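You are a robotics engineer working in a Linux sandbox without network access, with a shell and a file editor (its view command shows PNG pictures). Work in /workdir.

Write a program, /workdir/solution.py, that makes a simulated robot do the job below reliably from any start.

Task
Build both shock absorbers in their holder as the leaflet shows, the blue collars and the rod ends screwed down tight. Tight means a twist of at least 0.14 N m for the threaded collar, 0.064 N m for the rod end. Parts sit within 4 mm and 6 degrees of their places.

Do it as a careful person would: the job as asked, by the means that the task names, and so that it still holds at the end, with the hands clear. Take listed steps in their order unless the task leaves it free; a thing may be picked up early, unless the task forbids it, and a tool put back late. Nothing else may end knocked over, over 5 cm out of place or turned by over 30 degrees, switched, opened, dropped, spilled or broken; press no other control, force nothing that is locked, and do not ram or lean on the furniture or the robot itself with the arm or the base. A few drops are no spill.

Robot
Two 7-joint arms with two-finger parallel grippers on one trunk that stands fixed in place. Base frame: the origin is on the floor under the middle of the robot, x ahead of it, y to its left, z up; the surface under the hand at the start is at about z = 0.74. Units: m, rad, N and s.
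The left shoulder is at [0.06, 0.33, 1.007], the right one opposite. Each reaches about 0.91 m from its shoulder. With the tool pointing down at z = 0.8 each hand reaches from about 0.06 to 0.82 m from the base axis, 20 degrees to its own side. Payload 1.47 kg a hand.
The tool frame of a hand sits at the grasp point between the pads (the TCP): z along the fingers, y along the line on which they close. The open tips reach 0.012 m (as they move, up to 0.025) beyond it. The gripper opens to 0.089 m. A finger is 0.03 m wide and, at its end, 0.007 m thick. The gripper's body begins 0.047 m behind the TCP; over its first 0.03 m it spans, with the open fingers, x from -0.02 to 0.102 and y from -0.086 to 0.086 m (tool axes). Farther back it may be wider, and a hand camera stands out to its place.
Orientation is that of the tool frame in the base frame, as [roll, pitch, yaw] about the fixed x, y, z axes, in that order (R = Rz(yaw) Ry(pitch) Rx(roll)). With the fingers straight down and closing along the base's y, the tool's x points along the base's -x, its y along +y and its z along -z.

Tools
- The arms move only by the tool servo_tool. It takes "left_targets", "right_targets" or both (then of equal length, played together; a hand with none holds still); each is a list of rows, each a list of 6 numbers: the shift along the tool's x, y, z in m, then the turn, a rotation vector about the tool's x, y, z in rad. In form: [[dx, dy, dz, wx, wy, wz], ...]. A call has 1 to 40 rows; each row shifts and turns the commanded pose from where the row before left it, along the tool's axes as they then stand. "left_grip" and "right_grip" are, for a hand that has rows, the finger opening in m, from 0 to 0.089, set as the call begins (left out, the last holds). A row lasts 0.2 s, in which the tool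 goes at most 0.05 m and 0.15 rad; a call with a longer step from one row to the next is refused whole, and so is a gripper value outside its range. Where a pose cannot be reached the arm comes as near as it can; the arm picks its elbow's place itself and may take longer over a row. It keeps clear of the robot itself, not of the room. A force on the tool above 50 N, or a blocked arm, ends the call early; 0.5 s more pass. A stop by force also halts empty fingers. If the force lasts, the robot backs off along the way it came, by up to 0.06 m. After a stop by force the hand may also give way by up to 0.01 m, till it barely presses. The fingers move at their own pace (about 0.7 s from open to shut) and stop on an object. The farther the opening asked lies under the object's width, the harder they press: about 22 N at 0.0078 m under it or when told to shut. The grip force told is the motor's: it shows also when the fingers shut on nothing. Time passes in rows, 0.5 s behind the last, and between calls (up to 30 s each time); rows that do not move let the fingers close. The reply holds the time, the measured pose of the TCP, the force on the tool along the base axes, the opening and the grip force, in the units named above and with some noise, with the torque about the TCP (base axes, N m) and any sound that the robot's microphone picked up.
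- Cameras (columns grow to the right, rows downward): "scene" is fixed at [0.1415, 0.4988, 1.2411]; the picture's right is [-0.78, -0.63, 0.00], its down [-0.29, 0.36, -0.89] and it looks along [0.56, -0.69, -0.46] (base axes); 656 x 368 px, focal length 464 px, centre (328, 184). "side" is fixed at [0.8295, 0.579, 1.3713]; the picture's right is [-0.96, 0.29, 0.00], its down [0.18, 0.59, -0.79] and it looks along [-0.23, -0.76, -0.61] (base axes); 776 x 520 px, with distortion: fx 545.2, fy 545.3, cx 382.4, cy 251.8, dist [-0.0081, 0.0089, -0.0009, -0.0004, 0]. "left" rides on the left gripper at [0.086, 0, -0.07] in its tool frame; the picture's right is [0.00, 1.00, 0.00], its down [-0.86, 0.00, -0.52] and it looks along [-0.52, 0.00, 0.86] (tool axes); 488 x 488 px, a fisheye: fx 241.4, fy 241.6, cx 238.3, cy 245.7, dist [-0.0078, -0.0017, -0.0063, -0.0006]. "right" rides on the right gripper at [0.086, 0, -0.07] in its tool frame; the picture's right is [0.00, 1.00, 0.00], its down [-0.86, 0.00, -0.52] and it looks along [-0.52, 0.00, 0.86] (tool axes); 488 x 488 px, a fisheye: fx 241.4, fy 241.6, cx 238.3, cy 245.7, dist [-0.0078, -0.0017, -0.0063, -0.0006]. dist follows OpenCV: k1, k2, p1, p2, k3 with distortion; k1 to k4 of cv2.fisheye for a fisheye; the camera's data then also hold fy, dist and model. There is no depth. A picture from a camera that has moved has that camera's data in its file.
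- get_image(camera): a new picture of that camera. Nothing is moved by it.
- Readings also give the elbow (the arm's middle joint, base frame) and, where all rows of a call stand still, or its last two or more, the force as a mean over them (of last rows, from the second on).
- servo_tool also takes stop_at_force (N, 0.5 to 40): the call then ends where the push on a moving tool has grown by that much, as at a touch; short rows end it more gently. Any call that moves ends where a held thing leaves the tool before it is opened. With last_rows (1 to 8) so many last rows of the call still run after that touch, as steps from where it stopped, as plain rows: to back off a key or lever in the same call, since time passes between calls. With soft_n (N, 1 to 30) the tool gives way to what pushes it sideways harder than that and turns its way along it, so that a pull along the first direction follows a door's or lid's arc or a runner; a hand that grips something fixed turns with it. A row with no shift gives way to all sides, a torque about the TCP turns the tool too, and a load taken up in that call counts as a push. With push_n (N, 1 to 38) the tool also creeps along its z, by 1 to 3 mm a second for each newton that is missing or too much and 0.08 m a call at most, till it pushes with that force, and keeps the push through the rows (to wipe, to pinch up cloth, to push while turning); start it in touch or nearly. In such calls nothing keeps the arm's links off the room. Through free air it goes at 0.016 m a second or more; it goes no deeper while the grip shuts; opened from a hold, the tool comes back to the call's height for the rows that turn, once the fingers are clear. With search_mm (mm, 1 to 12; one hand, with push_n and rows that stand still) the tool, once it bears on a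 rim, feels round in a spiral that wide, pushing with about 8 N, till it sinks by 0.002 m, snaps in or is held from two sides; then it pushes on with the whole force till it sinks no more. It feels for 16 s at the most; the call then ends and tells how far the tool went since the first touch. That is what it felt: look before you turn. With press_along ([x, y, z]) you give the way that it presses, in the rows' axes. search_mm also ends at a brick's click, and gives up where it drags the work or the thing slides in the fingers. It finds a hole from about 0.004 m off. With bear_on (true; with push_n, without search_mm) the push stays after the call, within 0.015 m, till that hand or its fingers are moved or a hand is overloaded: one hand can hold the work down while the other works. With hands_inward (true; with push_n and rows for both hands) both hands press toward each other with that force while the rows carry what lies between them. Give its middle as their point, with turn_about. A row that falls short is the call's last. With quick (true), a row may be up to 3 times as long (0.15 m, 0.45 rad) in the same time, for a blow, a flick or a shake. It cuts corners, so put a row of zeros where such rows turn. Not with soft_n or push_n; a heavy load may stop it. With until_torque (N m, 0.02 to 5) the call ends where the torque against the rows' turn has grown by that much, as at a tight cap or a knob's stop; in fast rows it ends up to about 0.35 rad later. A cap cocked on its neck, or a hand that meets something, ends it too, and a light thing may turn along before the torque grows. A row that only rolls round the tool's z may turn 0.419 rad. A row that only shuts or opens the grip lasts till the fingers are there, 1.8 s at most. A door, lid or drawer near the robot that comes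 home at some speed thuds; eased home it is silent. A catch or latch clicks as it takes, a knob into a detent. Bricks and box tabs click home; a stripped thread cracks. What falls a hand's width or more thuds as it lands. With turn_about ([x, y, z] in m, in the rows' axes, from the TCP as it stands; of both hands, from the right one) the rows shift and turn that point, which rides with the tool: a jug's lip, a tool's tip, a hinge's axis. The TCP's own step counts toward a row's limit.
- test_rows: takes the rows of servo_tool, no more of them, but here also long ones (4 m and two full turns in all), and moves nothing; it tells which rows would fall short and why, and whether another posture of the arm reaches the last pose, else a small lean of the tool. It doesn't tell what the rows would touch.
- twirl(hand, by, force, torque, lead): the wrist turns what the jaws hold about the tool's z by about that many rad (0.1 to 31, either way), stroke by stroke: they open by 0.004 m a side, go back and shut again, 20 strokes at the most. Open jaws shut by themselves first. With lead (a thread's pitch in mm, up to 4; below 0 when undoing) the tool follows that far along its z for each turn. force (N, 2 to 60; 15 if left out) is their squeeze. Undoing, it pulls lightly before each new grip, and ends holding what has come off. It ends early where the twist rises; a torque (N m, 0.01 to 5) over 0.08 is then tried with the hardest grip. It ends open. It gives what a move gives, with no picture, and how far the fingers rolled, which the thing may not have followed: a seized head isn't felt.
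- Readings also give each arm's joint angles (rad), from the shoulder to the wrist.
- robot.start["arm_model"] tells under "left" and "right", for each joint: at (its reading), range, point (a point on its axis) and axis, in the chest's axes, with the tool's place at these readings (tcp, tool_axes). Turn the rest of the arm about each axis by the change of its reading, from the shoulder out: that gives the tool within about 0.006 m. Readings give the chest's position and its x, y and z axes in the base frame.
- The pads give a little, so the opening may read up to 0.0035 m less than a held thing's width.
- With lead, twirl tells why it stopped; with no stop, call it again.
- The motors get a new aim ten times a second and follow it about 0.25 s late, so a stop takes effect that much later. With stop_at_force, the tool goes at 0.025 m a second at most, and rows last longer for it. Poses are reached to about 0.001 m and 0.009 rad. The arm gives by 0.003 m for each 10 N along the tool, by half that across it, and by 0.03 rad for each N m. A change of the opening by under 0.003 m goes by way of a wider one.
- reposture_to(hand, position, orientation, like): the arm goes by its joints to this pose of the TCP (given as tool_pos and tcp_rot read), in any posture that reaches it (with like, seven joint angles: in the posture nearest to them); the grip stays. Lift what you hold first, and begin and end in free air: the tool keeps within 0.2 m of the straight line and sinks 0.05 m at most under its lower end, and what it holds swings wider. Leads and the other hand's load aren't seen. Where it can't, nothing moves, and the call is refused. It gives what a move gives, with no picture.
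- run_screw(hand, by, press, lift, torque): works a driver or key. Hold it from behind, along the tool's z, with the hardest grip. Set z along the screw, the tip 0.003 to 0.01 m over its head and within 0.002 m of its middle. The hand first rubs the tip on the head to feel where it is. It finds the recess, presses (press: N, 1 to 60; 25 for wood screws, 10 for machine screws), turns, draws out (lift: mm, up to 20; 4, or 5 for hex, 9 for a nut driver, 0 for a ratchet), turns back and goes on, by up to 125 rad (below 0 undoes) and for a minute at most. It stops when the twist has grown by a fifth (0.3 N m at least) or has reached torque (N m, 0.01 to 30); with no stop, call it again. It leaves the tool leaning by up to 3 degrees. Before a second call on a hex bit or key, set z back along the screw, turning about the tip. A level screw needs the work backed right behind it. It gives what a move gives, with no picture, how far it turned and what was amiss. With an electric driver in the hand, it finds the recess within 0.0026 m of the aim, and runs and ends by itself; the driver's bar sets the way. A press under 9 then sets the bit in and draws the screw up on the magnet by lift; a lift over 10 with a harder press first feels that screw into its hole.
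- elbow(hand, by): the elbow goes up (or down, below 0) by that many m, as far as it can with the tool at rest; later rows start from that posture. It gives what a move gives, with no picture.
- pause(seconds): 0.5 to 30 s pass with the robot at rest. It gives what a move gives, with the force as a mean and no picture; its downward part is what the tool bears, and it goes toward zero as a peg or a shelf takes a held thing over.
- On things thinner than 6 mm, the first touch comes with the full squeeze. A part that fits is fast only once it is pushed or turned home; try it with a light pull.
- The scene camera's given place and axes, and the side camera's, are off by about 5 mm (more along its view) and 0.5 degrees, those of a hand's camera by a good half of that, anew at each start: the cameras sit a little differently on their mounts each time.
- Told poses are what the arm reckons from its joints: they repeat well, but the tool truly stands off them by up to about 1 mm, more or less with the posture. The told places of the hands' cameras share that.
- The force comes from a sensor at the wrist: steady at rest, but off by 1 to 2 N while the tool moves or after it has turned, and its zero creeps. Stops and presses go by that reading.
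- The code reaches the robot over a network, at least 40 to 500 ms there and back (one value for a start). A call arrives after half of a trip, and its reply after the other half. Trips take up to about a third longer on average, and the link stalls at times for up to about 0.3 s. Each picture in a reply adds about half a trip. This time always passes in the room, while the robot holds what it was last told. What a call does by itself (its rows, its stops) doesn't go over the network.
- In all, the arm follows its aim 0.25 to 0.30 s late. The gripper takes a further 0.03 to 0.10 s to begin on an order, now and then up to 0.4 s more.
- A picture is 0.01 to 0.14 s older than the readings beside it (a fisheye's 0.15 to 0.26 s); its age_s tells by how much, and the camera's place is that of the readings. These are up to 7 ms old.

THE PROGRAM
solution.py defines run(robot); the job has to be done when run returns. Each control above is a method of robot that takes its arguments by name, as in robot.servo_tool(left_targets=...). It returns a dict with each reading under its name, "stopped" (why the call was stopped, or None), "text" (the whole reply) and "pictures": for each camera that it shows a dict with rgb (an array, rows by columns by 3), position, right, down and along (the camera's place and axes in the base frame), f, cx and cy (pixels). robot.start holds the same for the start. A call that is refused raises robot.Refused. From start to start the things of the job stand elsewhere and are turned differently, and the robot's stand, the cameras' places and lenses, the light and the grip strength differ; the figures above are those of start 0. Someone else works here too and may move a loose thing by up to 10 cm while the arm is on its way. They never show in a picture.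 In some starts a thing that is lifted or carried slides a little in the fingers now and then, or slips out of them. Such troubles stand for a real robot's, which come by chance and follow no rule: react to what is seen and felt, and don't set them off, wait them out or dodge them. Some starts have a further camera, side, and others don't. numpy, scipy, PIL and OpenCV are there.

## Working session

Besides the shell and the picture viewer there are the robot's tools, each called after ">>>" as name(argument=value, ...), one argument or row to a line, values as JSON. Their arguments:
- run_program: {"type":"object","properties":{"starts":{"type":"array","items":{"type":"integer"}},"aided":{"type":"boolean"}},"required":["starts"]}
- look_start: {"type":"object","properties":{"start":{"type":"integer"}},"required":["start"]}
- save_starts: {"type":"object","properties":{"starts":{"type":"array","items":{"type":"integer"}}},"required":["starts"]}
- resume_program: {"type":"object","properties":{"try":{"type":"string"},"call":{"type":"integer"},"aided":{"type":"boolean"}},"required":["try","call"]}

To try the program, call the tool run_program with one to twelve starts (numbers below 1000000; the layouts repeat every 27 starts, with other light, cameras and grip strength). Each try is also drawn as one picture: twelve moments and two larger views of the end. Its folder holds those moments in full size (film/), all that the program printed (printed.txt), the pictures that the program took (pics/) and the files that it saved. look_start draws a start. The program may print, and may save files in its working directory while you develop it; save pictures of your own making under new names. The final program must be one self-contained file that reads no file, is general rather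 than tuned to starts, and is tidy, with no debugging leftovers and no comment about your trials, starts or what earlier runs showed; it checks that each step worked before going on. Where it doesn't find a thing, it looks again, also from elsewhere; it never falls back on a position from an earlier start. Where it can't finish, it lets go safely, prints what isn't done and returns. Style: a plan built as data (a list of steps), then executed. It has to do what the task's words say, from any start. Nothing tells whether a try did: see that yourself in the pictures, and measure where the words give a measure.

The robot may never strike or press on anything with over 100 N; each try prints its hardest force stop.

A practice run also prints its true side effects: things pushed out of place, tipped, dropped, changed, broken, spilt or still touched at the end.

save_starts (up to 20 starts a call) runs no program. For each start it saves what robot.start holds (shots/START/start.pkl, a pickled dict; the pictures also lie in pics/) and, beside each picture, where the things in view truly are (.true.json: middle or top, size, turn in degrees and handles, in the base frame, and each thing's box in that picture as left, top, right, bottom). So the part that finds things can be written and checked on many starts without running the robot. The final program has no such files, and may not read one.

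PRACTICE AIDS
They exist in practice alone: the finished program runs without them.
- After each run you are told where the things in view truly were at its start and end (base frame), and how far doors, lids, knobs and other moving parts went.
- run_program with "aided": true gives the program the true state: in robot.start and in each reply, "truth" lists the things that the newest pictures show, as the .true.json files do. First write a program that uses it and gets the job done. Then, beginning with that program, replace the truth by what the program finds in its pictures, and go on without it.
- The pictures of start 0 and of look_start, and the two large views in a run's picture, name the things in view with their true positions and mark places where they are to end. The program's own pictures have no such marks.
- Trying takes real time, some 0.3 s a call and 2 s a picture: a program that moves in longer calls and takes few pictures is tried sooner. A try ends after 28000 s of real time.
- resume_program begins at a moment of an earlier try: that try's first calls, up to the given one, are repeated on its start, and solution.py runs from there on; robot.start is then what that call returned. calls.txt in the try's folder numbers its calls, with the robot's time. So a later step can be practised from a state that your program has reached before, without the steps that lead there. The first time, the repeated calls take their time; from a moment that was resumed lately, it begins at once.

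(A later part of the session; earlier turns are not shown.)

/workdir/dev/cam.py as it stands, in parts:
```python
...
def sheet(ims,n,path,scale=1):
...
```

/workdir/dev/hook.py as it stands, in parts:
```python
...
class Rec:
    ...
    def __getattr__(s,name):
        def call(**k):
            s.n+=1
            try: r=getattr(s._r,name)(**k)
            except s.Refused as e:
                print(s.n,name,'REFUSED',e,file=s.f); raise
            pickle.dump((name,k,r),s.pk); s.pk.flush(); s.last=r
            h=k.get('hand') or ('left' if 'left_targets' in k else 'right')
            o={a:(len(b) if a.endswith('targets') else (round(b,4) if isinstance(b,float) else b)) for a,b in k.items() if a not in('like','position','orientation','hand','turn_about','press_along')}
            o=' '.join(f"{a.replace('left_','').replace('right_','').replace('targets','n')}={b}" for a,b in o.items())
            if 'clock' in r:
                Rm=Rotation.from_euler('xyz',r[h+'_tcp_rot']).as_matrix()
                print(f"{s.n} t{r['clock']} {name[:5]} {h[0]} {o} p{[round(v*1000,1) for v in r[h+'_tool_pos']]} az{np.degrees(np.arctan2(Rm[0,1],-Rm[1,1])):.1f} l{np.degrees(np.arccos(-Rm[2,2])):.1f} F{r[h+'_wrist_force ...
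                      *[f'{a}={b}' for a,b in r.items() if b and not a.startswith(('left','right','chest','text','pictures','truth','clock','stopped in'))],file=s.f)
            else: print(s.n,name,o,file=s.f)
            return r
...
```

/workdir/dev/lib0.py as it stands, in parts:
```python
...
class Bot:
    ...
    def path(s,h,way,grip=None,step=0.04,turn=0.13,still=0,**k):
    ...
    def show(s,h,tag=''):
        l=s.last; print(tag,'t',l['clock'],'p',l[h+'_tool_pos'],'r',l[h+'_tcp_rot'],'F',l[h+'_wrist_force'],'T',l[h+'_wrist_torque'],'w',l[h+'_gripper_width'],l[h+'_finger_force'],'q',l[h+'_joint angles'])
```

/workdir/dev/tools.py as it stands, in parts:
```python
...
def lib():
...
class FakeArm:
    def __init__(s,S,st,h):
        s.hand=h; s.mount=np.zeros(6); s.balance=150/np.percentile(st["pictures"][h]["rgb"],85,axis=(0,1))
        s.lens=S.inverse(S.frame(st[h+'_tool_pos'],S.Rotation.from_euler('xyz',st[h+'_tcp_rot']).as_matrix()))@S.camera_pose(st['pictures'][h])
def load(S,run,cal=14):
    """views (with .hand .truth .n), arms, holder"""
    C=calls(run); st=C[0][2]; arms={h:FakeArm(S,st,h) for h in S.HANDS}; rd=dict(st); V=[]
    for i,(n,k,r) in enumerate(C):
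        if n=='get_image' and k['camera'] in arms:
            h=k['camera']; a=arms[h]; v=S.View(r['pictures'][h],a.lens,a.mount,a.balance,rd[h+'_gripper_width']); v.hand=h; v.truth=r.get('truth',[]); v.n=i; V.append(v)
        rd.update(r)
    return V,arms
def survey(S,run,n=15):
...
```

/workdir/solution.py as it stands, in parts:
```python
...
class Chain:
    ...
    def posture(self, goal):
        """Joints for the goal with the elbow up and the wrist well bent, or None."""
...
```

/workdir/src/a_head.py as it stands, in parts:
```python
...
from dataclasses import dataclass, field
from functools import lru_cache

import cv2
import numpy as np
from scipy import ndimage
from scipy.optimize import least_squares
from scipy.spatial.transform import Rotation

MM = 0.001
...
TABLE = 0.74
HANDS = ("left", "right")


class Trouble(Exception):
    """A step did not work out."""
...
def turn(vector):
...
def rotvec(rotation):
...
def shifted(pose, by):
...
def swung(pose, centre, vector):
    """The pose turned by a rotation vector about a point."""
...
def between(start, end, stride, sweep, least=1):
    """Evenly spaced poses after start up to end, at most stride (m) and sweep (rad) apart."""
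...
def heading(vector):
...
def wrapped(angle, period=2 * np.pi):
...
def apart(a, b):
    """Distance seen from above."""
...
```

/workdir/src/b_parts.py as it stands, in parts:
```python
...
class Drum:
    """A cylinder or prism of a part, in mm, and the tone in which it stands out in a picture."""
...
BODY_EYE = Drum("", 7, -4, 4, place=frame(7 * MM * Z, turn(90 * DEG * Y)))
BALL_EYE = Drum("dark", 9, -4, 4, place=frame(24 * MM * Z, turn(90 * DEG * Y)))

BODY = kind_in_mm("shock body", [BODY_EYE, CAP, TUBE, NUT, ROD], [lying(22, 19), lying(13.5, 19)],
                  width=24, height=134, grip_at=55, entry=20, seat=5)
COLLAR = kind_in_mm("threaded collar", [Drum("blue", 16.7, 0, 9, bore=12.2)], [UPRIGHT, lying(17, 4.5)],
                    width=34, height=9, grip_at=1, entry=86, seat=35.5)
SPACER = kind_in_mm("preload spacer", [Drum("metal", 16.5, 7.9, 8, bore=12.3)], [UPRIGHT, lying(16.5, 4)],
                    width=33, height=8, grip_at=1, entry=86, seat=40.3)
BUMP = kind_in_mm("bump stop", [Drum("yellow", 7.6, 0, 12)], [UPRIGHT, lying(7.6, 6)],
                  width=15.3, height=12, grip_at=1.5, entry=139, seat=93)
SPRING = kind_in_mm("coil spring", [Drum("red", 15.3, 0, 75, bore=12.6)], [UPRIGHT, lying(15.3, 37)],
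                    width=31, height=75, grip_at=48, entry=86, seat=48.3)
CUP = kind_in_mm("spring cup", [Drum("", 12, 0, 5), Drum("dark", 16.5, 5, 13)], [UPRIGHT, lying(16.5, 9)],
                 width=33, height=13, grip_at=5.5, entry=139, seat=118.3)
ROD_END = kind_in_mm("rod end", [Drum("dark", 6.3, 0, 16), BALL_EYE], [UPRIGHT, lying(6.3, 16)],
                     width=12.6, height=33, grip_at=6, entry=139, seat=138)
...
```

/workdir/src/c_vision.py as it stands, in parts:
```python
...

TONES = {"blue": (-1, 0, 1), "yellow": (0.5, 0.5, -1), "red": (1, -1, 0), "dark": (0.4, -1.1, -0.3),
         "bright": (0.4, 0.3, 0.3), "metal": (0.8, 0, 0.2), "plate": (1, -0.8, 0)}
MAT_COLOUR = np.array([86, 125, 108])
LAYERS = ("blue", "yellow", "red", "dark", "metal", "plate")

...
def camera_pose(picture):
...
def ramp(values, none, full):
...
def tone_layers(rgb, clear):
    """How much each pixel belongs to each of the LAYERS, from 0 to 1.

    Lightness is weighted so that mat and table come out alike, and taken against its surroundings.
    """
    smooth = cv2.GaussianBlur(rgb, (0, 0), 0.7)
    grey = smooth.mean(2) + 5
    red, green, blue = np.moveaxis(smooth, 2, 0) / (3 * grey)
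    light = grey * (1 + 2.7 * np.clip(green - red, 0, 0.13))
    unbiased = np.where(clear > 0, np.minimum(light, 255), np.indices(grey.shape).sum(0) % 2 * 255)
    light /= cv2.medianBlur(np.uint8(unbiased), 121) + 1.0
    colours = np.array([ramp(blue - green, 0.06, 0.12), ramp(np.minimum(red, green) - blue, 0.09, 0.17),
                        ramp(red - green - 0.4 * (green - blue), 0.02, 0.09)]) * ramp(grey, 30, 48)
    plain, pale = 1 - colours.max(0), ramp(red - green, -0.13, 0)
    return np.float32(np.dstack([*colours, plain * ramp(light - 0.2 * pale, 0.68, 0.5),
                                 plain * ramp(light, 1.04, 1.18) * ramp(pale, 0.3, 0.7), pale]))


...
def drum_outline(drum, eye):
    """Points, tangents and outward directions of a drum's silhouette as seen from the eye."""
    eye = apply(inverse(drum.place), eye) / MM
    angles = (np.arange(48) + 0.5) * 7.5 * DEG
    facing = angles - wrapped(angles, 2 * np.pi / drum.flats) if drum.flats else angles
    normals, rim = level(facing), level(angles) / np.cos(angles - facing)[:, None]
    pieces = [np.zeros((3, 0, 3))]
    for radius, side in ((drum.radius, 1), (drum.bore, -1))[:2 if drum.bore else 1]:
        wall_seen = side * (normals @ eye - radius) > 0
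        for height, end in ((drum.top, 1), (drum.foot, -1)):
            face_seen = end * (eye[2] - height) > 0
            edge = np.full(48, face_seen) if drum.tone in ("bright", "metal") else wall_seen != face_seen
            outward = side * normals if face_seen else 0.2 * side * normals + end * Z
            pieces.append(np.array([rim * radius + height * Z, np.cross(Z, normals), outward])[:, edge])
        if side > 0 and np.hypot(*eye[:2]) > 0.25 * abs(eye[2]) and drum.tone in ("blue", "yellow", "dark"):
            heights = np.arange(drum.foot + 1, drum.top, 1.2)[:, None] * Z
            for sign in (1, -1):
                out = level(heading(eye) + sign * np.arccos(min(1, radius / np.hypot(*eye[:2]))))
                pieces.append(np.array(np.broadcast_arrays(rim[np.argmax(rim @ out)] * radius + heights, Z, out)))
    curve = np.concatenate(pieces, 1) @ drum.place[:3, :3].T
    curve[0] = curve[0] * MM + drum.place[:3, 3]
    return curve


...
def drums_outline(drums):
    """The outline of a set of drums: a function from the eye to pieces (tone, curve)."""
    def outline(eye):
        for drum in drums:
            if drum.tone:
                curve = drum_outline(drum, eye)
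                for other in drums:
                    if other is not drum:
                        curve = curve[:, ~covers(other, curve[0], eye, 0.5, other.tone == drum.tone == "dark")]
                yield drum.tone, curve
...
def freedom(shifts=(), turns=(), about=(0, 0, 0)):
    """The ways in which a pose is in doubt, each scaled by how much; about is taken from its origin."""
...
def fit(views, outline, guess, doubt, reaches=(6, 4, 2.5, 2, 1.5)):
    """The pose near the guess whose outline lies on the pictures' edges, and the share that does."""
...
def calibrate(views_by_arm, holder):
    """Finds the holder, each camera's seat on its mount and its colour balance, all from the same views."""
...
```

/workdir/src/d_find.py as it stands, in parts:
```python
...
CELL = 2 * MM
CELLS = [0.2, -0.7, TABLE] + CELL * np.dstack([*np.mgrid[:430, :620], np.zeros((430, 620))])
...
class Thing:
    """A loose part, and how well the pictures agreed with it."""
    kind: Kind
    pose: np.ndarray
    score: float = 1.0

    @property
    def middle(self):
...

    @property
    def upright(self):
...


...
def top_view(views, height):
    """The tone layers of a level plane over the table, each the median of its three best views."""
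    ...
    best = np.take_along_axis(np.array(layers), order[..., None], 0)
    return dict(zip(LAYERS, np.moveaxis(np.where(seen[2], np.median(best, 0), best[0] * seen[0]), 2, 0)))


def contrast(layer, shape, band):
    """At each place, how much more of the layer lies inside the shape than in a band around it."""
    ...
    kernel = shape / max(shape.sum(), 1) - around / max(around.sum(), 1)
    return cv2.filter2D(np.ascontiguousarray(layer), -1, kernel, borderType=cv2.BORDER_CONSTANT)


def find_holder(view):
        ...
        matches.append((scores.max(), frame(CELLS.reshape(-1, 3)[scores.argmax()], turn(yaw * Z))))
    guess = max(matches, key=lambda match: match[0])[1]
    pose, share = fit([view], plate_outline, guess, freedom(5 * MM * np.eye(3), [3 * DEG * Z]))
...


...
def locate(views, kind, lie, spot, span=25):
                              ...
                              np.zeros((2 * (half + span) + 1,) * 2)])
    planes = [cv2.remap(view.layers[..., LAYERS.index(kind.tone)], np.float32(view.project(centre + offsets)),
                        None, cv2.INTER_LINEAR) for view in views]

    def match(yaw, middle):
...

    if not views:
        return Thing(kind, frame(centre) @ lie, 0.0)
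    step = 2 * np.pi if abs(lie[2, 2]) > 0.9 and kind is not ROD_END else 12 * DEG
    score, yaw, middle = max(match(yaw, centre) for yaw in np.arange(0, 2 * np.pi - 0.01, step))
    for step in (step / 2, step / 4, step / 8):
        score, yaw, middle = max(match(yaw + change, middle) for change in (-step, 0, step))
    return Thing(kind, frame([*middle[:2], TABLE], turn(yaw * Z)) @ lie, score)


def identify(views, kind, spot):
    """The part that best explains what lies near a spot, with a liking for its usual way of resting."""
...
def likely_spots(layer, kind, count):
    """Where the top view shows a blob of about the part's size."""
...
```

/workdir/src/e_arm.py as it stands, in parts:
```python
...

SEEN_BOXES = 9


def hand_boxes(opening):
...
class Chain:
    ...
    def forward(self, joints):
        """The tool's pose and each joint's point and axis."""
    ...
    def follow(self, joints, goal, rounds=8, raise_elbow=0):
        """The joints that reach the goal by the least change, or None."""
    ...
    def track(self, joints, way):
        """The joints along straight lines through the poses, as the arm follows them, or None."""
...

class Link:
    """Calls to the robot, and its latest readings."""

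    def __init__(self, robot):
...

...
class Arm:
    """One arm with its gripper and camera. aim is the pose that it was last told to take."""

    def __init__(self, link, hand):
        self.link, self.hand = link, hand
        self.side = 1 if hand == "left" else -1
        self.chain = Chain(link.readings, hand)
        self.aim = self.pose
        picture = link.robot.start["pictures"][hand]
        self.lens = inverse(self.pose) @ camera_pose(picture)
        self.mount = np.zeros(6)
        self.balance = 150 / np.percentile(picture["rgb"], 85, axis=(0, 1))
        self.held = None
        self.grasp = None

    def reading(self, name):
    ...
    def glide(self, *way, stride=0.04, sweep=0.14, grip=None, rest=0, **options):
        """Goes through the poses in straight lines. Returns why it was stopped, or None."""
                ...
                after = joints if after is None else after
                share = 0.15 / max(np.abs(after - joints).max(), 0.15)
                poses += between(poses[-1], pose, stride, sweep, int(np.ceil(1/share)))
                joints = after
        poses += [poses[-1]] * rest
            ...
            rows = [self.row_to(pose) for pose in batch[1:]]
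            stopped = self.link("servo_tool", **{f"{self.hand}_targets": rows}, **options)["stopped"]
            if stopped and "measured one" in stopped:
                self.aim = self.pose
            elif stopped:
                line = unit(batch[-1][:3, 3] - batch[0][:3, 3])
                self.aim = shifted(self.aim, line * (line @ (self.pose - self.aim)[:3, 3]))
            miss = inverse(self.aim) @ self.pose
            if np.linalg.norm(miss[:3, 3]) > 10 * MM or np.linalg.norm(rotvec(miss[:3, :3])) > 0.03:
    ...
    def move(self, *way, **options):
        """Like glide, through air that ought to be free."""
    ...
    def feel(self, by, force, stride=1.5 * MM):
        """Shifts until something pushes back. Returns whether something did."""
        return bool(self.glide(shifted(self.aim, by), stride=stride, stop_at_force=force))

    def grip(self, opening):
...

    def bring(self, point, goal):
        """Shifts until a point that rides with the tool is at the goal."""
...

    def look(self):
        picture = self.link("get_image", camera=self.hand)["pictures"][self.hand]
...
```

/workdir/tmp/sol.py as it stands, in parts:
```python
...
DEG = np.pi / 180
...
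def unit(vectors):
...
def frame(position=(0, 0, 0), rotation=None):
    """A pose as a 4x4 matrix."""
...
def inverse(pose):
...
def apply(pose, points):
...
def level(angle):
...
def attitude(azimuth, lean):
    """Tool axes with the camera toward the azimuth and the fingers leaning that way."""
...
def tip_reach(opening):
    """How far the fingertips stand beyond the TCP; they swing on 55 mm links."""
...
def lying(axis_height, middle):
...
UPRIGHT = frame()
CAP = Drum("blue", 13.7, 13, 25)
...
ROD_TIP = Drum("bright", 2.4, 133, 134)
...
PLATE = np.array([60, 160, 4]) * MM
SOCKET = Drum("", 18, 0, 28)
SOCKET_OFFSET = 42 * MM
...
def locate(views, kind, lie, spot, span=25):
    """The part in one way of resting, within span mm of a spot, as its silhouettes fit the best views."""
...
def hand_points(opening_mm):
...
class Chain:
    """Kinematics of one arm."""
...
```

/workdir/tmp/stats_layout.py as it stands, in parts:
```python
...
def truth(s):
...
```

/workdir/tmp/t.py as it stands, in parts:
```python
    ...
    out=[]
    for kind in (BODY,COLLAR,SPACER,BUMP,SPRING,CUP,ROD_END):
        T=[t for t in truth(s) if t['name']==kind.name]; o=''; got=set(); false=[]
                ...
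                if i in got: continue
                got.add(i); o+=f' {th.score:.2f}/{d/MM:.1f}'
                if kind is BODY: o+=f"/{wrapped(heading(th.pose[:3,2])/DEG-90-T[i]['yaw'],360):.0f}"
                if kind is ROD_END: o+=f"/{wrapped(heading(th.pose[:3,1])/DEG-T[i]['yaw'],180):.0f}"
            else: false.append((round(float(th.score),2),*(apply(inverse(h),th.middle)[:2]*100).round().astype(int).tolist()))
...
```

View /workdir/tmp/a.png

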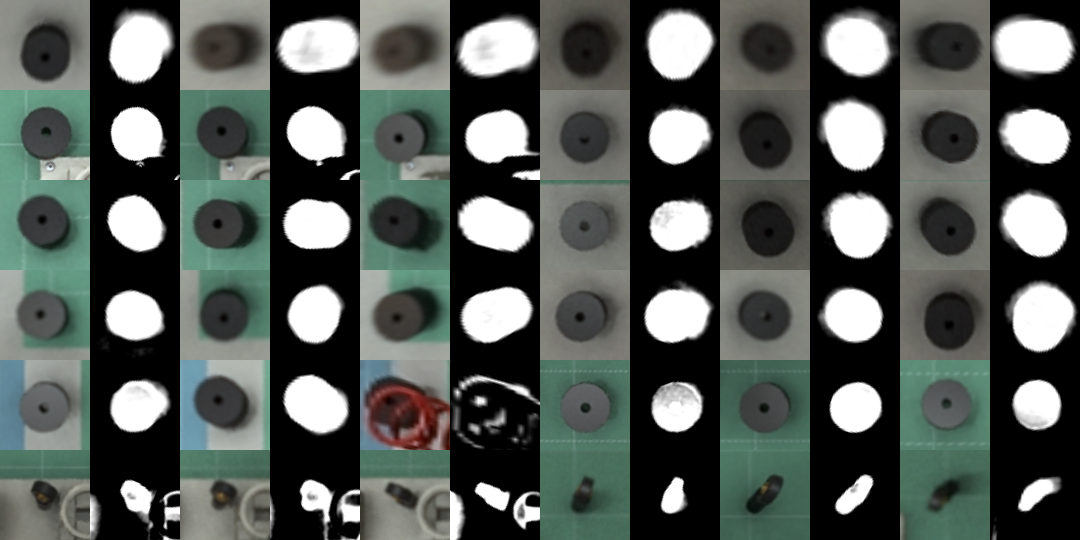

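```bash
cd /workdir; python3 - <<'E'
p='src/c_vision.py'; s=open(p).read()
s=s.replace('LAYERS = ("blue", "yellow", "red", "dark", "metal", "plate")','LAYERS = {"blue": [0], "yellow": [1], "red": [2], "black": [3], "dark": [3, 4], "metal": [5], "plate": [6]}')
s=s.replace("[*colours, plain * ramp(light - 0.2 * pale, 0.68, 0.5),","[*colours, plain * ramp(light, 0.62, 0.45), plain * ramp(light - 0.2 * pale, 0.68, 0.5),")
s=s.replace('''"dark": (0.4, -1.1, -0.3),
         "bright"''','''"black": (-0.2, -0.6, -0.2),
         "dark": (0.4, -1.1, -0.3), "bright"''')
s=s.replace('drum.tone in ("blue", "yellow", "dark")','drum.tone in ("blue", "yellow", "black", "dark")').replace('other.tone == drum.tone == "dark"','other.tone == drum.tone == "black"')
open(p,'w').write(s)
p='src/b_parts.py'; s=open(p).read()
s=s.replace('Drum("dark", 9,','Drum("black", 9,').replace('Drum("dark", 6.3','Drum("black", 6.3')
open(p,'w').write(s)
p='src/d_find.py'; s=open(p).read()
s=s.replace('''    return dict(zip(LAYERS, np.moveaxis(np.where(seen[2], np.median(best, 0), best[0] * seen[0]), 2, 0)))''',
'''    merged = np.where(seen[2], np.median(best, 0), best[0] * seen[0])
    return {tone: merged[..., channels].mean(2) for tone, channels in LAYERS.items()}''')
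s=s.replace('''    return cv2.filter2D(np.ascontiguousarray(layer), -1, kernel, borderType=cv2.BORDER_CONSTANT)''',
'''    return np.atleast_3d(cv2.filter2D(layer, -1, kernel, borderType=cv2.BORDER_CONSTANT)).max(2)''')
s=s.replace("LAYERS.index(kind.tone)","LAYERS[kind.tone]")
open(p,'w').write(s)
E
python3 - <<'E'
p='/workdir/tmp/t.py'; s=open(p).read()
s=s.replace("(y<0.5)","(y<0.39)").replace("(BODY,COLLAR,SPACER,BUMP,SPRING,CUP,ROD_END)","(BODY,SPRING,COLLAR,SPACER,BUMP,CUP,ROD_END)")
s=s.replace("got.add(i);","""got.add(i)
                for q in apply(th.pose,np.arange(0,kind.height,0.01)[:,None]*Z): zone&=np.linalg.norm((CELLS-q)[...,:2],axis=2)>kind.width/2+0.008
                """)
s=s.replace("                 o+=","                o+=")
open(p,'w').write(s)
E
./py tmp/t.py 2 4 5 6 13 > tmp/o1 & ./py tmp/t.py 15 16 20 23 24 > tmp/o2; wait; cat tmp/o1 tmp/o2
```

```text
2 13 k body 0.75/1.6/0 0.64/1.1/0 (0.33,-14,13) | spring 0.77/0.6 0.80/0.1 (0.13,9,37) | collar 0.81/0.6 0.74/1.7 (0.33,-5,41) | spacer 0.72/0.6 0.77/0.8 (0.32,11,-26) | p stop 0.84/0.4 0.80/0.7  | ng cup 0.87/0.6 0.75/2.5 (0.51,-4,-32) | od end 0.70/1.0/-10 0.71/2.3/9 (0.25,0,5)
4 13 k body 0.67/1.9/-1 0.70/1.7/0 (0.36,-8,-19) | spring 0.65/1.5 0.65/1.9 (0.34,12,-34) | collar 0.72/1.0 0.70/0.8 (0.33,-5,41) | spacer 0.70/1.6 0.70/2.6 (0.32,11,26) | p stop 0.85/1.2 0.81/1.0  | ng cup 0.76/3.9 0.81/1.5 (0.4,1,-2) | od end 0.75/1.2/-8 0.72/0.5/-5 (0.2,0,5)
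5 13 k body 0.70/0.5/0 0.73/1.2/0 (0.29,-6,-14) | spring 0.72/0.9 0.76/0.4 (0.16,3,37) | collar 0.75/0.5 0.56/1.0 (0.36,-5,41) | spacer 0.72/1.5 0.68/1.1 (0.35,11,-26) | p stop 0.80/0.8 0.81/0.6  | ng cup 0.80/0.5 0.83/1.2 (0.41,11,-12) | od end 0.79/0.8/-6 0.71/0.6/6 (0.28,20,-24)
6 13 k body 0.74/0.3/0 0.75/0.5/0 (0.36,-5,17) | spring 0.76/0.7 0.74/0.5 (0.12,10,37) | collar 0.76/1.2 0.68/0.5 (0.29,-5,41) | spacer 0.79/0.6 0.75/0.2 (0.33,11,26) | p stop 0.83/0.4 0.82/1.4  | ng cup 0.88/0.7 0.83/0.7 (0.49,9,-35) | od end 0.79/0.1/9 0.73/1.1/6 (0.24,0,4)
13 13 k body 0.73/0.3/0 0.74/0.7/0 (0.36,-13,9) | spring 0.68/0.9 0.71/1.5 (0.16,4,37) | collar 0.74/0.8 0.73/0.6 (0.31,-5,41) | spacer 0.74/0.4 0.77/0.5 (0.34,11,-26) | p stop 0.81/1.0 0.82/1.2  | ng cup 0.75/2.0 0.85/0.8 (0.42,7,-16) | od end 0.73/0.9/10 0.76/0.5/-8 (0.24,0,5)
15 13 k body 0.71/0.3/-0 0.71/0.7/0 (0.37,-13,-10) | spring 0.73/0.6 0.79/0.6 (0.16,3,37) | collar 0.78/0.9 0.73/1.2 (0.34,-5,41) | spacer 0.72/1.3 0.76/0.4 (0.35,11,26) | p stop 0.82/1.5 0.81/1.7  | ng cup 0.85/1.1 0.83/0.2 (0.37,11,-7) | od end 0.74/1.1/2 0.74/0.2/4 (0.25,0,5)
16 14 k body 0.66/1.7/-0 0.77/0.7/-1 (0.36,-4,34) | spring 0.75/0.6 0.76/0.3 (0.12,11,37) | collar 0.74/1.0 0.67/0.6 (0.32,-5,41) | spacer 0.77/1.1 0.71/0.9 (0.34,11,-26) | p stop 0.81/0.9 0.85/0.5  | ng cup 0.86/1.6 0.80/1.2 (0.39,-14,4) | od end 0.74/0.8/-10 0.72/0.9/4 (0.49,3,12)
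20 13 k body 0.65/1.5/0 0.69/1.2/0 (0.28,-9,11) | spring 0.70/0.9 0.67/0.6 (0.4,-12,-34) | collar 0.68/1.6 0.66/0.4 (0.31,-5,41) | spacer 0.69/1.1 0.64/2.1 (0.34,11,-26) | p stop 0.80/0.6 0.74/1.7  | ng cup 0.70/1.2 0.74/3.9 (0.42,0,-24) | od end 0.72/0.9/-8 0.70/1.2/9 (0.25,0,5)
23 13 k body 0.72/0.5/-1 0.62/2.0/-0 (0.33,-15,3) | spring 0.72/0.7 0.71/1.2 (0.36,-9,-33) | collar 0.72/0.7 0.78/0.8 (0.35,-5,41) | spacer 0.72/0.0 0.69/0.7 (0.35,11,-26) | p stop 0.83/0.7 0.80/0.8  | ng cup 0.84/0.5 0.84/0.7 (0.47,4,-30) | od end 0.69/0.6/17 0.77/1.5/10 (0.24,0,5)
24 12 k body 0.70/1.0/-0 0.78/1.3/0 (0.33,-5,33) | spring 0.70/0.1 0.72/0.5 (0.49,-14,-23) | collar 0.75/0.5 0.76/0.3 (0.29,-5,41) | spacer 0.77/0.4 0.72/1.4 (0.35,11,-26) | p stop 0.82/0.7 0.82/0.3  | ng cup 0.74/0.8 0.84/1.1 (0.44,19,33) | od end 0.75/0.7/6 0.77/1.1/12 (0.23,0,5)
```

```bash
cd /workdir
for r in 015 016 017; do echo == $r; tail -n 14 runs/${r}_start0/solution.py | sed -n '/def run/,$p' | cut -c1-260; done; grep -v '^#' runs/019_start0/calls.log | cut -c1-150 | head -12; grep -h "twirl\|TRUE rod end \[0.68\|^# \[" runs/023_start0/calls.log | cut -c1-200
```

```text
== 015
def run(robot):
    r,link,L,R=boot(robot)
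    L.move(shifted(L.aim,[-0.05,0.15,0.1]))
    c=np.array([0.6796,-0.1520,0.7757])
    for i in range(16):
        R.grip(0.042); R.move(*[swung(R.aim,c,k*7.5*DEG*Z) for k in range(1,13)]); R.grip(0)
        rp=stroke(r,R,c,90*DEG,pitch=0.0015,until_torque=0.2)
        if i%2 or rp['stopped']: R.look(); r.truth('collar')
        if rp['stopped']: break
    link('pause',seconds=1); r.note(rp['text'])
== 016
def run(robot):
    r,link,L,R=boot(robot)
    L.move(frame([0.655,-0.07,0.80],attitude(-75*DEG,80*DEG))@frame(-0.03*Z)); L.look()
    c=np.array([0.6796,-0.1520,0.7745])
    for t,s in ((0.2,0.02),(0.2,0.02),(0.3,0.02),(0.45,0.02)):
        rp=stroke(r,R,c,10*DEG,until_torque=t,step=s); link('pause',seconds=1); R.look(); r.truth('collar','body')
    for i in range(6):
        stroke(r,R,c,1*DEG); link('pause',seconds=1)
    R.look(); r.truth('collar','body')
    stroke(r,R,c,20*DEG,step=0.03); link('pause',seconds=1)
    L.look(); r.truth('collar','body')
== 017
def run(robot):
    r,link,L,R=boot(robot)
    L.move(frame([0.66,-0.05,0.82],attitude(-80*DEG,65*DEG))); L.look()
    c=np.array([0.6796,-0.1520,0.7745])
    for t,s in ((0.2,0.02),(0.2,0.02),(0.3,0.02),(0.45,0.02)):
        rp=stroke(r,R,c,10*DEG,until_torque=t,step=s); link('pause',seconds=1); R.look(); r.truth('collar','body')
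    for i in range(6):
        stroke(r,R,c,1*DEG); link('pause',seconds=1)
    R.look(); r.truth('collar','body')
    stroke(r,R,c,20*DEG,step=0.03); link('pause',seconds=1)
    L.look(); r.truth('collar','body')
1 t126.6 pause r seconds=0.5 p[677.0,-148.8,805.3] az-39.8 l39.5 F[-1.6,1.0,-0.9] T[0.04,0.06,0.02] w34.9/22.2
2 t128.5 servo l n=5 p[569.7,129.6,930.4] az-59.9 l70.0 F[1.4,-0.2,-0.2] T[-0.03,0.03,-0.16] w88.9/0.1
3 t130.0 servo r n=1 grip=0.042 p[677.0,-148.7,805.4] az-40.3 l39.6 F[0.1,0.0,-0.3] T[-0.01,-0.02,-0.01] w42.1/0.0
4 t133.5 servo r n=12 p[677.2,-154.8,804.8] az50.0 l39.5 F[-0.1,-0.1,-0.1] T[0.0,0.0,0.0] w42.1/0.1
5 t135.3 servo r n=1 grip=0.0 p[677.1,-154.9,804.6] az49.9 l39.5 F[0.0,-0.1,0.1] T[-0.01,0.01,0.01] w34.9/21.6
6 t139.8 servo r n=18 until_torque=0.2 p[677.5,-149.0,804.8] az-40.2 l39.4 F[-0.3,0.0,-0.2] T[-0.07,0.01,-0.02] w34.9/21.8
7 get_image camera=right
8 t141.7 servo r n=1 grip=0.042 p[677.6,-149.0,804.9] az-40.1 l39.4 F[0.1,0.1,-0.4] T[-0.04,-0.02,-0.02] w41.8/0.0
9 t145.1 servo r n=12 p[677.8,-155.3,804.8] az50.0 l39.5 F[0.1,0.1,-0.2] T[0.0,-0.02,0.0] w42.1/0.1
10 t146.4 servo r n=1 grip=0.0 p[677.4,-155.0,804.8] az50.0 l39.5 F[-0.2,0.1,-0.3] T[0.01,-0.03,-0.01] w34.9/22.0
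11 t150.9 servo r n=18 until_torque=0.2 p[677.4,-148.8,805.1] az-40.1 l39.6 F[1.7,0.1,2.4] T[0.0,-0.05,0.0] w34.9/21.8
12 t152.2 servo r n=1 grip=0.042 p[677.0,-148.9,804.5] az-40.1 l39.5 F[0.2,0.1,0.0] T[0.0,0.02,-0.03] w41.8/0.0
# TRUE rod end [0.68, -0.152, 0.903] 53.0 0 [0.886, 0.919]
# [680.2, -152.0, 875.9] z[0.0, -0.0, 1.0] yaw53.0
# [680.7, -151.8, 876.0] z[-0.001, 0.001, 1.0] yaw53.0
# TRUE rod end [0.681, -0.152, 0.894] 53.0 0 [0.878, 0.911]
15 t430.8 twirl r by=6.28 lead=1.0 torque=0.1 p[680.6,-152.3,905.9] az-126.5 l0.1 F[-0.2,1.2,1.1] T[-0.17,-0.03,0.01] w20.2/0.0 fingers rolled=6.283 strokes=3
# TRUE rod end [0.68, -0.152, 0.893] 54.0 0 [0.877, 0.91]
17 t456.6 twirl r by=6.28 lead=1.0 torque=0.1 p[680.5,-152.2,904.6] az-126.4 l0.4 F[-0.1,1.3,1.1] T[-0.19,-0.01,0.02] w20.2/0.0 fingers rolled=6.283 strokes=3
# TRUE rod end [0.68, -0.152, 0.892] 54.0 0 [0.876, 0.909]
19 t484.0 twirl r by=6.28 lead=1.0 torque=0.1 p[679.1,-151.6,903.7] az-126.1 l0.7 F[-0.4,1.3,1.1] T[-0.19,-0.04,0.02] w20.2/0.0 fingers rolled=6.283 strokes=3
# TRUE rod end [0.68, -0.152, 0.891] 55.0 0 [0.875, 0.908]
21 t510.4 twirl r by=6.28 lead=1.0 torque=0.1 p[678.6,-152.3,903.6] az-125.8 l1.4 F[-0.2,1.4,1.0] T[-0.2,-0.02,0.01] w20.2/0.1 fingers rolled=6.283 strokes=3
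# TRUE rod end [0.68, -0.152, 0.89] 56.0 0 [0.874, 0.907]
23 t536.8 twirl r by=6.28 lead=1.0 torque=0.1 p[677.8,-151.8,902.6] az-125.7 l1.4 F[-0.5,1.4,1.1] T[-0.2,-0.07,0.0] w20.2/0.1 fingers rolled=6.283 strokes=3
# TRUE rod end [0.68, -0.152, 0.889] 56.0 0 [0.873, 0.906]
25 t583.0 twirl r by=6.28 lead=1.0 torque=0.1 p[676.8,-150.9,902.5] az52.5 l1.1 F[-0.2,0.5,-0.3] T[-0.08,-0.03,0.01] w20.2/0.1 stopped=the twist at the wrist rose to the torque asked for fingers rolle
# TRUE rod end [0.68, -0.152, 0.888] 56.0 0 [0.872, 0.905]
```

```bash
cd /workdir; cat > tmp/k.py <<'E'
from tools import *
S=lib(); globals().update({k:v for k,v in vars(S).items() if not k.startswith('__')})
from scipy.spatial import cKDTree
np.set_printoptions(precision=1,suppress=True,linewidth=170)
st=pickle.load(open('shots/1/start.pkl','rb')); L,R=Chain(st,'left'),Chain(st,'right')
def gp(kind,az,lean):
    R=attitude(az,lean); return frame(kind.grip_at*Z-0.0044*level(az)-R@[-0.015,0,tip_reach(kind.width)],R)
for gl in (0,30):
  A=attitude(0,gl*DEG); give=inverse(lying(0,0))@frame(np.array([0.0255,0,-0.0095+0.004*(gl>0)])-A@[0.015,0,tip_reach(0.028)],A)
  for ta in (20,-25):
    take=gp(BODY,ta*DEG,40*DEG)
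    print(gl,ta,'gap',cKDTree(apply(give,hand_points(45))).query(apply(take,hand_points(45)))[0].min().round(3))
    zl,zr=give[:3,2],take[:3,2]; B=np.stack([unit(zl+zr),unit(zr-zl),np.cross(unit(zl+zr),unit(zr-zl))],1)
    for ph in (-50,-35,-20,0,20):
        b=np.array([np.sin(ph*DEG),0,-np.cos(ph*DEG)]); W=np.stack([b,Y,np.cross(b,Y)],1); m=frame([0.48,0,0.90],W@B.T)
        print('  ',ph,m[:3,2],L.posture(m@give),R.posture(m@take),R.posture(m@take@frame(-0.08*Z)) is not None,L.posture(m@give@frame(-0.08*Z)) is not None,min(apply(m@g,hand_points(45))[:,2].min() for g in(give,take)).round(3))
V,arms=load(S,'008_start0'); V2,_=load(S,'009_start0'); V3,_=load(S,'023_start0')
sheet([np.uint8(np.clip(v.rgb,0,255))[90:390,90:390] for v in (V[0],V[2],V[4],V2[0],V3[0],V3[2],V3[3],V3[4])],4,'tmp/a.png')
E
./py tmp/k.py
```

```text
0 20 gap 0.031
   -50 [ 0.5 -0.4  0.8] [ 0.1  0.5  0.1  1.9  1.2  1.4 -1.8] [ 0.1  0.5  0.1  1.8  1.2  1.5 -1.8] True True 0.874
   -35 [ 0.3 -0.4  0.9] [ 0.2  0.4  0.1  2.   1.3  1.3 -2. ] [ 0.1  0.3  0.1  2.   1.2  1.4 -2.1] True True 0.883
   -20 [ 0.  -0.4  0.9] [ 0.2  0.3  0.1  2.1  1.3  1.2 -2.2] [ 0.1  0.2  0.1  2.1  1.2  1.3 -2.3] True True 0.89
   0 [-0.3 -0.4  0.9] [ 0.3  0.2  0.   2.3  1.5  1.  -2.6] [ 0.2 -0.   0.   2.3  1.4  1.1 -2.7] True True 0.885
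   20 [-0.6 -0.4  0.7] None None False False 0.877
0 -25 gap 0.031
   -50 [ 0.9 -0.4  0.3] [ 0.1  0.5  0.1  1.9  1.2  1.4 -1.1] [ 0.1  0.6  0.1  1.7  1.2  1.5 -0.8] True True 0.848
   -35 [ 0.8 -0.4  0.5] [ 0.2  0.4  0.1  2.   1.3  1.3 -1.4] [ 0.1  0.5  0.1  1.8  1.2  1.4 -1.1] True True 0.862
   -20 [ 0.6 -0.4  0.7] [ 0.2  0.3  0.1  2.1  1.3  1.2 -1.6] [ 0.1  0.3  0.1  2.   1.2  1.3 -1.3] True True 0.876
   0 [ 0.3 -0.4  0.8] [ 0.3  0.2  0.1  2.2  1.5  1.  -2. ] [ 0.2  0.1  0.1  2.2  1.3  1.1 -1.6] True True 0.884
   20 [ 0.  -0.4  0.9] [ 0.4  0.1  0.   2.4  1.7  0.9 -2.4] [ 0.3 -0.   0.   2.4  1.5  0.9 -2.1] True True 0.891
30 20 gap 0.032
   -50 [ 0.2 -0.6  0.7] [ 0.1  0.5  0.1  2.1  1.5  1.4 -2.2] [-0.   0.4  0.1  2.1  1.4  1.5 -2.3] True True 0.858
   -35 [-0.  -0.6  0.8] [ 0.2  0.4  0.1  2.1  1.5  1.4 -2.5] [ 0.   0.3  0.1  2.2  1.4  1.5 -2.6] True True 0.864
   -20 [-0.2 -0.6  0.7] [ 0.2  0.4  0.1  2.2  1.6  1.3 -2.7] None False True 0.865
   0 [-0.5 -0.6  0.6] None None False False 0.863
   20 [-0.6 -0.6  0.4] None None False False 0.85
30 -25 gap 0.033
   -50 [ 0.8 -0.7 -0. ] [ 0.1  0.5  0.1  2.1  1.5  1.4 -1. ] [ 0.   0.6  0.1  1.9  1.4  1.5 -0.7] True True 0.834
   -35 [ 0.7 -0.7  0.2] [ 0.2  0.4  0.1  2.1  1.5  1.3 -1.3] [ 0.   0.5  0.1  2.   1.4  1.4 -0.9] True True 0.839
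   -20 [ 0.7 -0.7  0.4] [ 0.2  0.4  0.1  2.2  1.6  1.3 -1.5] [ 0.   0.4  0.1  2.   1.4  1.4 -1.2] True True 0.848
   0 [ 0.5 -0.7  0.6] [ 0.2  0.3  0.1  2.2  1.6  1.2 -1.9] [ 0.   0.3  0.1  2.2  1.5  1.3 -1.5] True True 0.863
   20 [ 0.3 -0.7  0.7] [ 0.2  0.3  0.1  2.3  1.8  1.2 -2.3] [ 0.1  0.2  0.1  2.3  1.6  1.3 -1.9] True True 0.867
```

View /workdir/tmp/a.png

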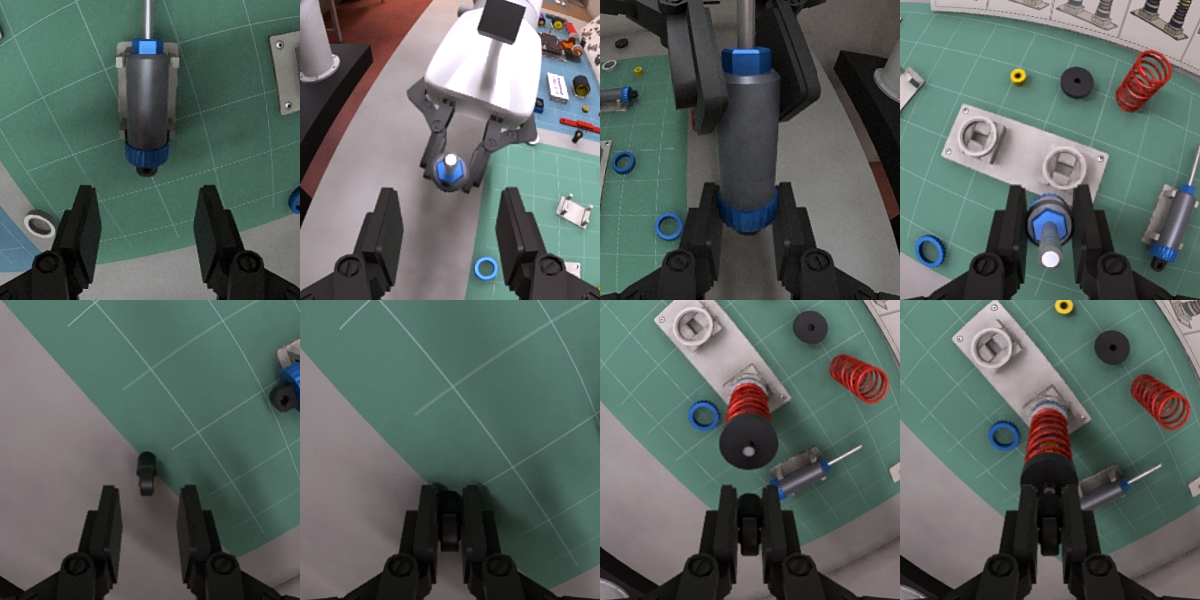

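```bash
cd /workdir; cat > src/f_bench.py <<'E'
# ---------------------------------------------------------------- what stands where

KINDS = (BODY, SPRING, COLLAR, SPACER, BUMP, CUP, ROD_END)
ALL_ROUND = np.arange(-180, 180, 15) * DEG
WALL_Y, OTHER_KIT_Y = -0.44, 0.39
LEAFLET_X, LEAFLET_HALF, LEAFLET_LEAN = 0.145, 0.235, 30 * DEG
JAW_PLAY = 13 * MM
SURE = 0.5


@dataclass(eq=False)
class Shock:
    """A socket of the holder and the parts that are in place there."""
    foot: np.ndarray
    parts: list = field(default_factory=list)

    def at(self, height, yaw=0.0):
        return frame(self.foot + height * Z, turn(yaw * Z))


def posts_of(drums, pose):
    """Upright cylinders (x, y, top, radius) that cover the drums."""
    posts = []
    for drum in drums:
        place = pose @ drum.place
        slant = np.hypot(*place[:2, 2])
        heights = np.linspace(drum.foot, drum.top, 2 + int(slant * (drum.top - drum.foot) / 8))
        posts += [[*(point + slant * drum.radius * MM * Z), drum.radius * MM]
                  for point in apply(place, heights[:, None] * MM * Z)]
    return posts


def footprint(posts, margin):
    """The cells of the table that lie under the posts or within a margin of them."""
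    mask = np.zeros(CELLS.shape[:2], np.uint8)
    for *point, radius in posts:
        cv2.circle(mask, np.int32(np.rint((point - CELLS[0, 0])[1::-1] / CELL)), round((radius + margin) / CELL), 1, -1)
    return mask > 0


def grasp(kind, azimuth, lean):
    """The tool's pose on a part, with the lowest corners of the pads just past its axis."""
    ahead = min(15 * MM, 1.2 * MM / np.tan(lean + 1e-6) + 3 * MM * (kind.height > 0.05))
    axes = attitude(azimuth, lean)
    return frame(kind.grip_at * Z - ahead * level(azimuth) - axes @ [-0.015, 0, tip_reach(kind.width)], axes)


def cap_grasp(lean):
    """The tool's pose on the cap of a lying body, short of its rest."""
    axes = attitude(0.0, lean)
    corner = np.array([25.5, 0, -9.5 + 6 * np.sin(lean)]) * MM
    return inverse(lying(0, 0)) @ frame(corner - axes @ [0.015, 0, tip_reach(2 * CAP.radius * MM)], axes)


def working_grasps(kind):
    """The grasps in which a part can go on from the table to its shock."""
    if kind is BODY:
        return [cap_grasp(lean * DEG) for lean in (0, 15, 30)]
    if kind is ROD_END:
        return [grasp(kind, azimuth * DEG, 0.0) for azimuth in (90, -90)]
    return [grasp(kind, azimuth, 40 * DEG) for azimuth in ALL_ROUND]


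def carrying_grasps(kind):
    """The grasps in which a part can be moved about on the table."""
    azimuths = np.array([75, 90, 105, -75, -90, -105]) * DEG if kind is ROD_END else ALL_ROUND
    return [grasp(kind, azimuth, lean * DEG) for azimuth in azimuths for lean in (0, 20, 40, 55)]


def jaw_opening(kind):
    return max(2 * drum.radius * MM for drum in kind.drums) + JAW_PLAY


class Bench:
    """The work place: the holder, the loose parts and whatever else the hands must keep off."""

    def __init__(self, holder):
        self.holder = holder
        self.shocks = {hand: Shock(np.r_[apply(holder, side * SOCKET_OFFSET * Y)[:2], TABLE])
                       for hand, side in zip(HANDS, (1, -1))}
        self.things = []
        self.clutter = []
        self.x, self.y, _ = np.moveaxis(apply(inverse(holder), CELLS), 2, 0)

    def loose(self, kind):
        return [thing for thing in self.things if thing.kind is kind]

    def posts(self, without=None, finished=False):
        """Cylinders that cover everything on the table, now or with both shocks finished."""
        posts = list(self.clutter)
        for thing in self.things:
            posts += posts_of(thing.kind.drums, thing.pose) if thing is not without else []
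        for shock in self.shocks.values():
            posts += posts_of([SOCKET], shock.at(0))
            for kind in KINDS if finished else shock.parts:
                posts += posts_of(kind.drums, shock.at(kind.seat))
        return np.array(posts)

    def find(self, views, layers, kind, count, anywhere):
        """Notes the best parts of a kind that the views show where nothing else is known to be."""
        zone = (self.y > WALL_Y) & (np.abs(self.x) < 0.35) & ~footprint(self.posts(), 3 * MM)
        zone &= (self.x < LEAFLET_X + 0.03) | (np.abs(self.y) > LEAFLET_HALF)
        zone &= anywhere | (self.y < OTHER_KIT_Y)
        found = [identify(views, kind, spot) if anywhere else locate(views, kind, kind.lies[0], spot)
                 for spot in likely_spots(layers[kind.tone] * zone, kind, 3 * count)]
        for _ in range(count):
            best = max(found, key=lambda thing: thing.score, default=None)
            if best is None or best.score < SURE:
                return
            self.things.append(best)
            found = [thing for thing in found if apart(thing.middle, best.middle) > kind.width]

    def note_clutter(self, layers):
        """Notes the bodies' rests, and all that stands out from the table and is not a part."""
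        odd = np.max([layer for tone, layer in layers.items() if tone != "plate"], 0) > 0.6
        odd &= (np.abs(self.x) > PLATE[0] / 2 + 0.01) | (np.abs(self.y) > PLATE[1] / 2 + 0.01)
        odd &= (self.y > WALL_Y + 0.02) & ((self.x < LEAFLET_X) | (np.abs(self.y) > LEAFLET_HALF + 0.03))
        blobs, _ = ndimage.label(ndimage.binary_opening(odd, iterations=2))
        odd = (blobs > 0) & ~np.isin(blobs, blobs[footprint(self.posts(), 0)])
        self.clutter = [[*(cell + 0.02 * Z), 4 * MM] for cell in CELLS[::3, ::3][odd[::3, ::3]]]
        for body in self.loose(BODY):
            self.clutter += [[*apply(body.pose, MM * np.array([2, across, along])), 7 * MM]
                             for across in (-13, 13) for along in range(31, 85, 12)]

    def room(self, arm, joints, opening, posts):
        """The least gap between an arm with its hand and the posts, the leaflet or the wall."""
        pose, points, _ = arm.chain.forward(joints)
        links = np.concatenate([np.linspace(a, b, 6) for a, b in zip(points[3:], [*points[4:], apply(pose, -0.2 * Z)])])
        gaps = []
        for balls, radius in ((apply(pose, hand_points(round(opening / MM))), 0.0), (links, LINK_RADIUS)):
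            x, y, z = apply(inverse(self.holder), balls).T
            before_leaflet = (LEAFLET_X - x) * np.cos(LEAFLET_LEAN) + z * np.sin(LEAFLET_LEAN)
            near = posts[cdist(posts[:, :2], balls[::9, :2]).min(1) < 0.07 + 2 * radius]
            low = balls[balls[:, 2] < near[:, 2].max(initial=0) + radius + 0.03]
            off_posts = np.maximum(cdist(low[:, :2], near[:, :2]) - near[:, 3], low[:, 2:] - near[:, 2])
            gaps.append(min(off_posts.min(initial=1), (y - WALL_Y).min() - 0.01,
                            np.maximum(before_leaflet, np.abs(y) - LEAFLET_HALF).min()) - radius)
        return min(gaps)

    def merit(self, arm, pose, opening, posts):
        """How well an arm can come down to a pose and work there; 0 if it can't."""
        low = arm.chain.posture(pose)
        high = None if low is None else arm.chain.posture(shifted(pose, (TABLE + 0.2 - pose[2, 3]) * Z))
        room = 0 if high is None else self.room(arm, low, opening, posts)
        if room < 1.5 * MM or arm.side * pose[1, 3] < -0.25:
            return 0.0
        return 2 * min(room / 0.012, 1) ** 0.5 + min(low[5], high[5], 0.6) + 0.5 * min(high[3], 1.4)

    def best_pose(self, arms, poses, opening, posts):
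        """The arm and the pose with the most merit, or None."""
        options = [(self.merit(arm, pose, opening, posts), arm, pose) for arm in arms for pose in poses]
        best = max(options, key=lambda option: option[0], default=[0])
        return best[1:] if best[0] > 0 else None

    def best_grip(self, arms, thing, grasps, finished=False):
        return self.best_pose(arms, [thing.pose @ one for one in grasps], jaw_opening(thing.kind),
                              self.posts(thing, finished))

    def crowds_holder(self, thing):
        """Whether a part stands where the hands have to work on the shocks."""
        reach = {SPRING: 0.13, ROD_END: 0.06}.get(thing.kind, 0.0)
        return any(apart(thing.middle, shock.foot) < reach for shock in self.shocks.values())

    def free_spots(self, near):
        """Open places on the table before the holder, the roomy and near ones first."""
        spots = apply(self.holder, [[x, y, 0] for x in np.arange(-0.22, -0.07, 0.02) for y in np.arange(-0.28, 0.29, 0.02)])
        spots[:, 2] = TABLE
        posts = self.posts()
        room = (cdist(spots[:, :2], posts[:, :2]) - posts[:, 3] - 0.3 * (posts[:, 2] - TABLE)).min(1)
        order = np.argsort(0.03 * cdist(spots[:, :2], [near[:2]])[:, 0] - np.minimum(room, 0.05))
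        return spots[order][room[order] > 0.022]


E
python3 - <<'E'
p='/workdir/src/a_head.py'; s=open(p).read()
s=s.replace("from scipy.spatial.transform","from scipy.spatial.distance import cdist\nfrom scipy.spatial.transform")
open(p,'w').write(s)
p='/workdir/src/e_arm.py'; s=open(p).read()
s=s.replace("SEEN_BOXES = 9\n","SEEN_BOXES = 9\nLINK_RADIUS = 0.055\n")
s=s.replace('''

class Link:''','''
    def swing(self, start, start_joints, end, end_joints):
        """Poses on the straight line from start to end, turning the way that the joints do."""
        return [frame(start[:3, 3] + share * (end - start)[:3, 3],
                      self.forward(start_joints + share * (end_joints - start_joints))[0][:3, :3])
                for share in (0.25, 0.5, 0.75)] + [end]


class Link:''')
s=s.replace('''    """One arm with its gripper and camera. aim is the pose that it was last told to take."""''','''    """One arm with its gripper and camera.

    aim is the pose that it was last told to take; held is the part in its fingers, posed in tool axes.
    """''').replace("        self.grasp = None\n","        self.parking = frame([0.38, 0.36 * self.side, 1.02], attitude(0.0, 0.0))\n")
s=s.replace('''            if stopped:
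                return stopped
        return None
''','''            self.check_hold()
            if stopped:
                return stopped
        return None

    def check_hold(self):
        if self.held and self.opening < 0.6 * self.held.kind.width:
            name, self.held = self.held.kind.name, None
            raise Trouble(f"the {name} has slipped out of the {self.hand} hand")
''')
s=s.replace('''        self.aim = self.pose
        if stopped:
            raise Trouble(f"the {self.hand} arm''','''        self.aim = self.pose
        self.check_hold()
        if stopped:
            raise Trouble(f"the {self.hand} arm''')
s=s.replace('''    def bring(self''','''    def release(self):
        self.held = None
        self.grip(self.opening + 12 * MM)

    @property
    def load(self):
        """The pose of the held part."""
        return self.pose @ self.held.pose

    def bring(self''')
s=s.replace('''                share = 0.15 / max(np.abs(after - joints).max(), 0.15)
                poses += between(poses[-1], pose, stride, sweep, int(np.ceil(1/share)))
''','''                poses += between(poses[-1], pose, stride, sweep, max(1, np.abs(after - joints).max() / 0.15))
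''')
open(p,'w').write(s)
p='/workdir/src/c_vision.py'; s=open(p).read()
s=s.replace("ramp(pale, 0.3, 0.7), pale]))","ramp(pale, 0.3, 0.7), pale])) * clear[..., None]")
open(p,'w').write(s)
E
cat > src/g_job.py <<'E'
# ---------------------------------------------------------------- getting about and looking

SURVEY = [(-0.17, 0.22, 0.18, -70, 20), (0.0, 0.25, 0.18, 40, 25), (0.10, 0.22, 0.19, 0, 28),
          (0.05, 0.08, 0.16, -30, 25), (-0.03, 0.04, 0.13, -110, 20), (-0.08, 0.03, 0.13, 50, 15),
          (-0.15, 0.06, 0.16, -80, 38)]
FIRST_LOOKS = [(0.52, 0.15), (0.60, 0.05), (0.60, 0.28)]


def at_least(pose, height):
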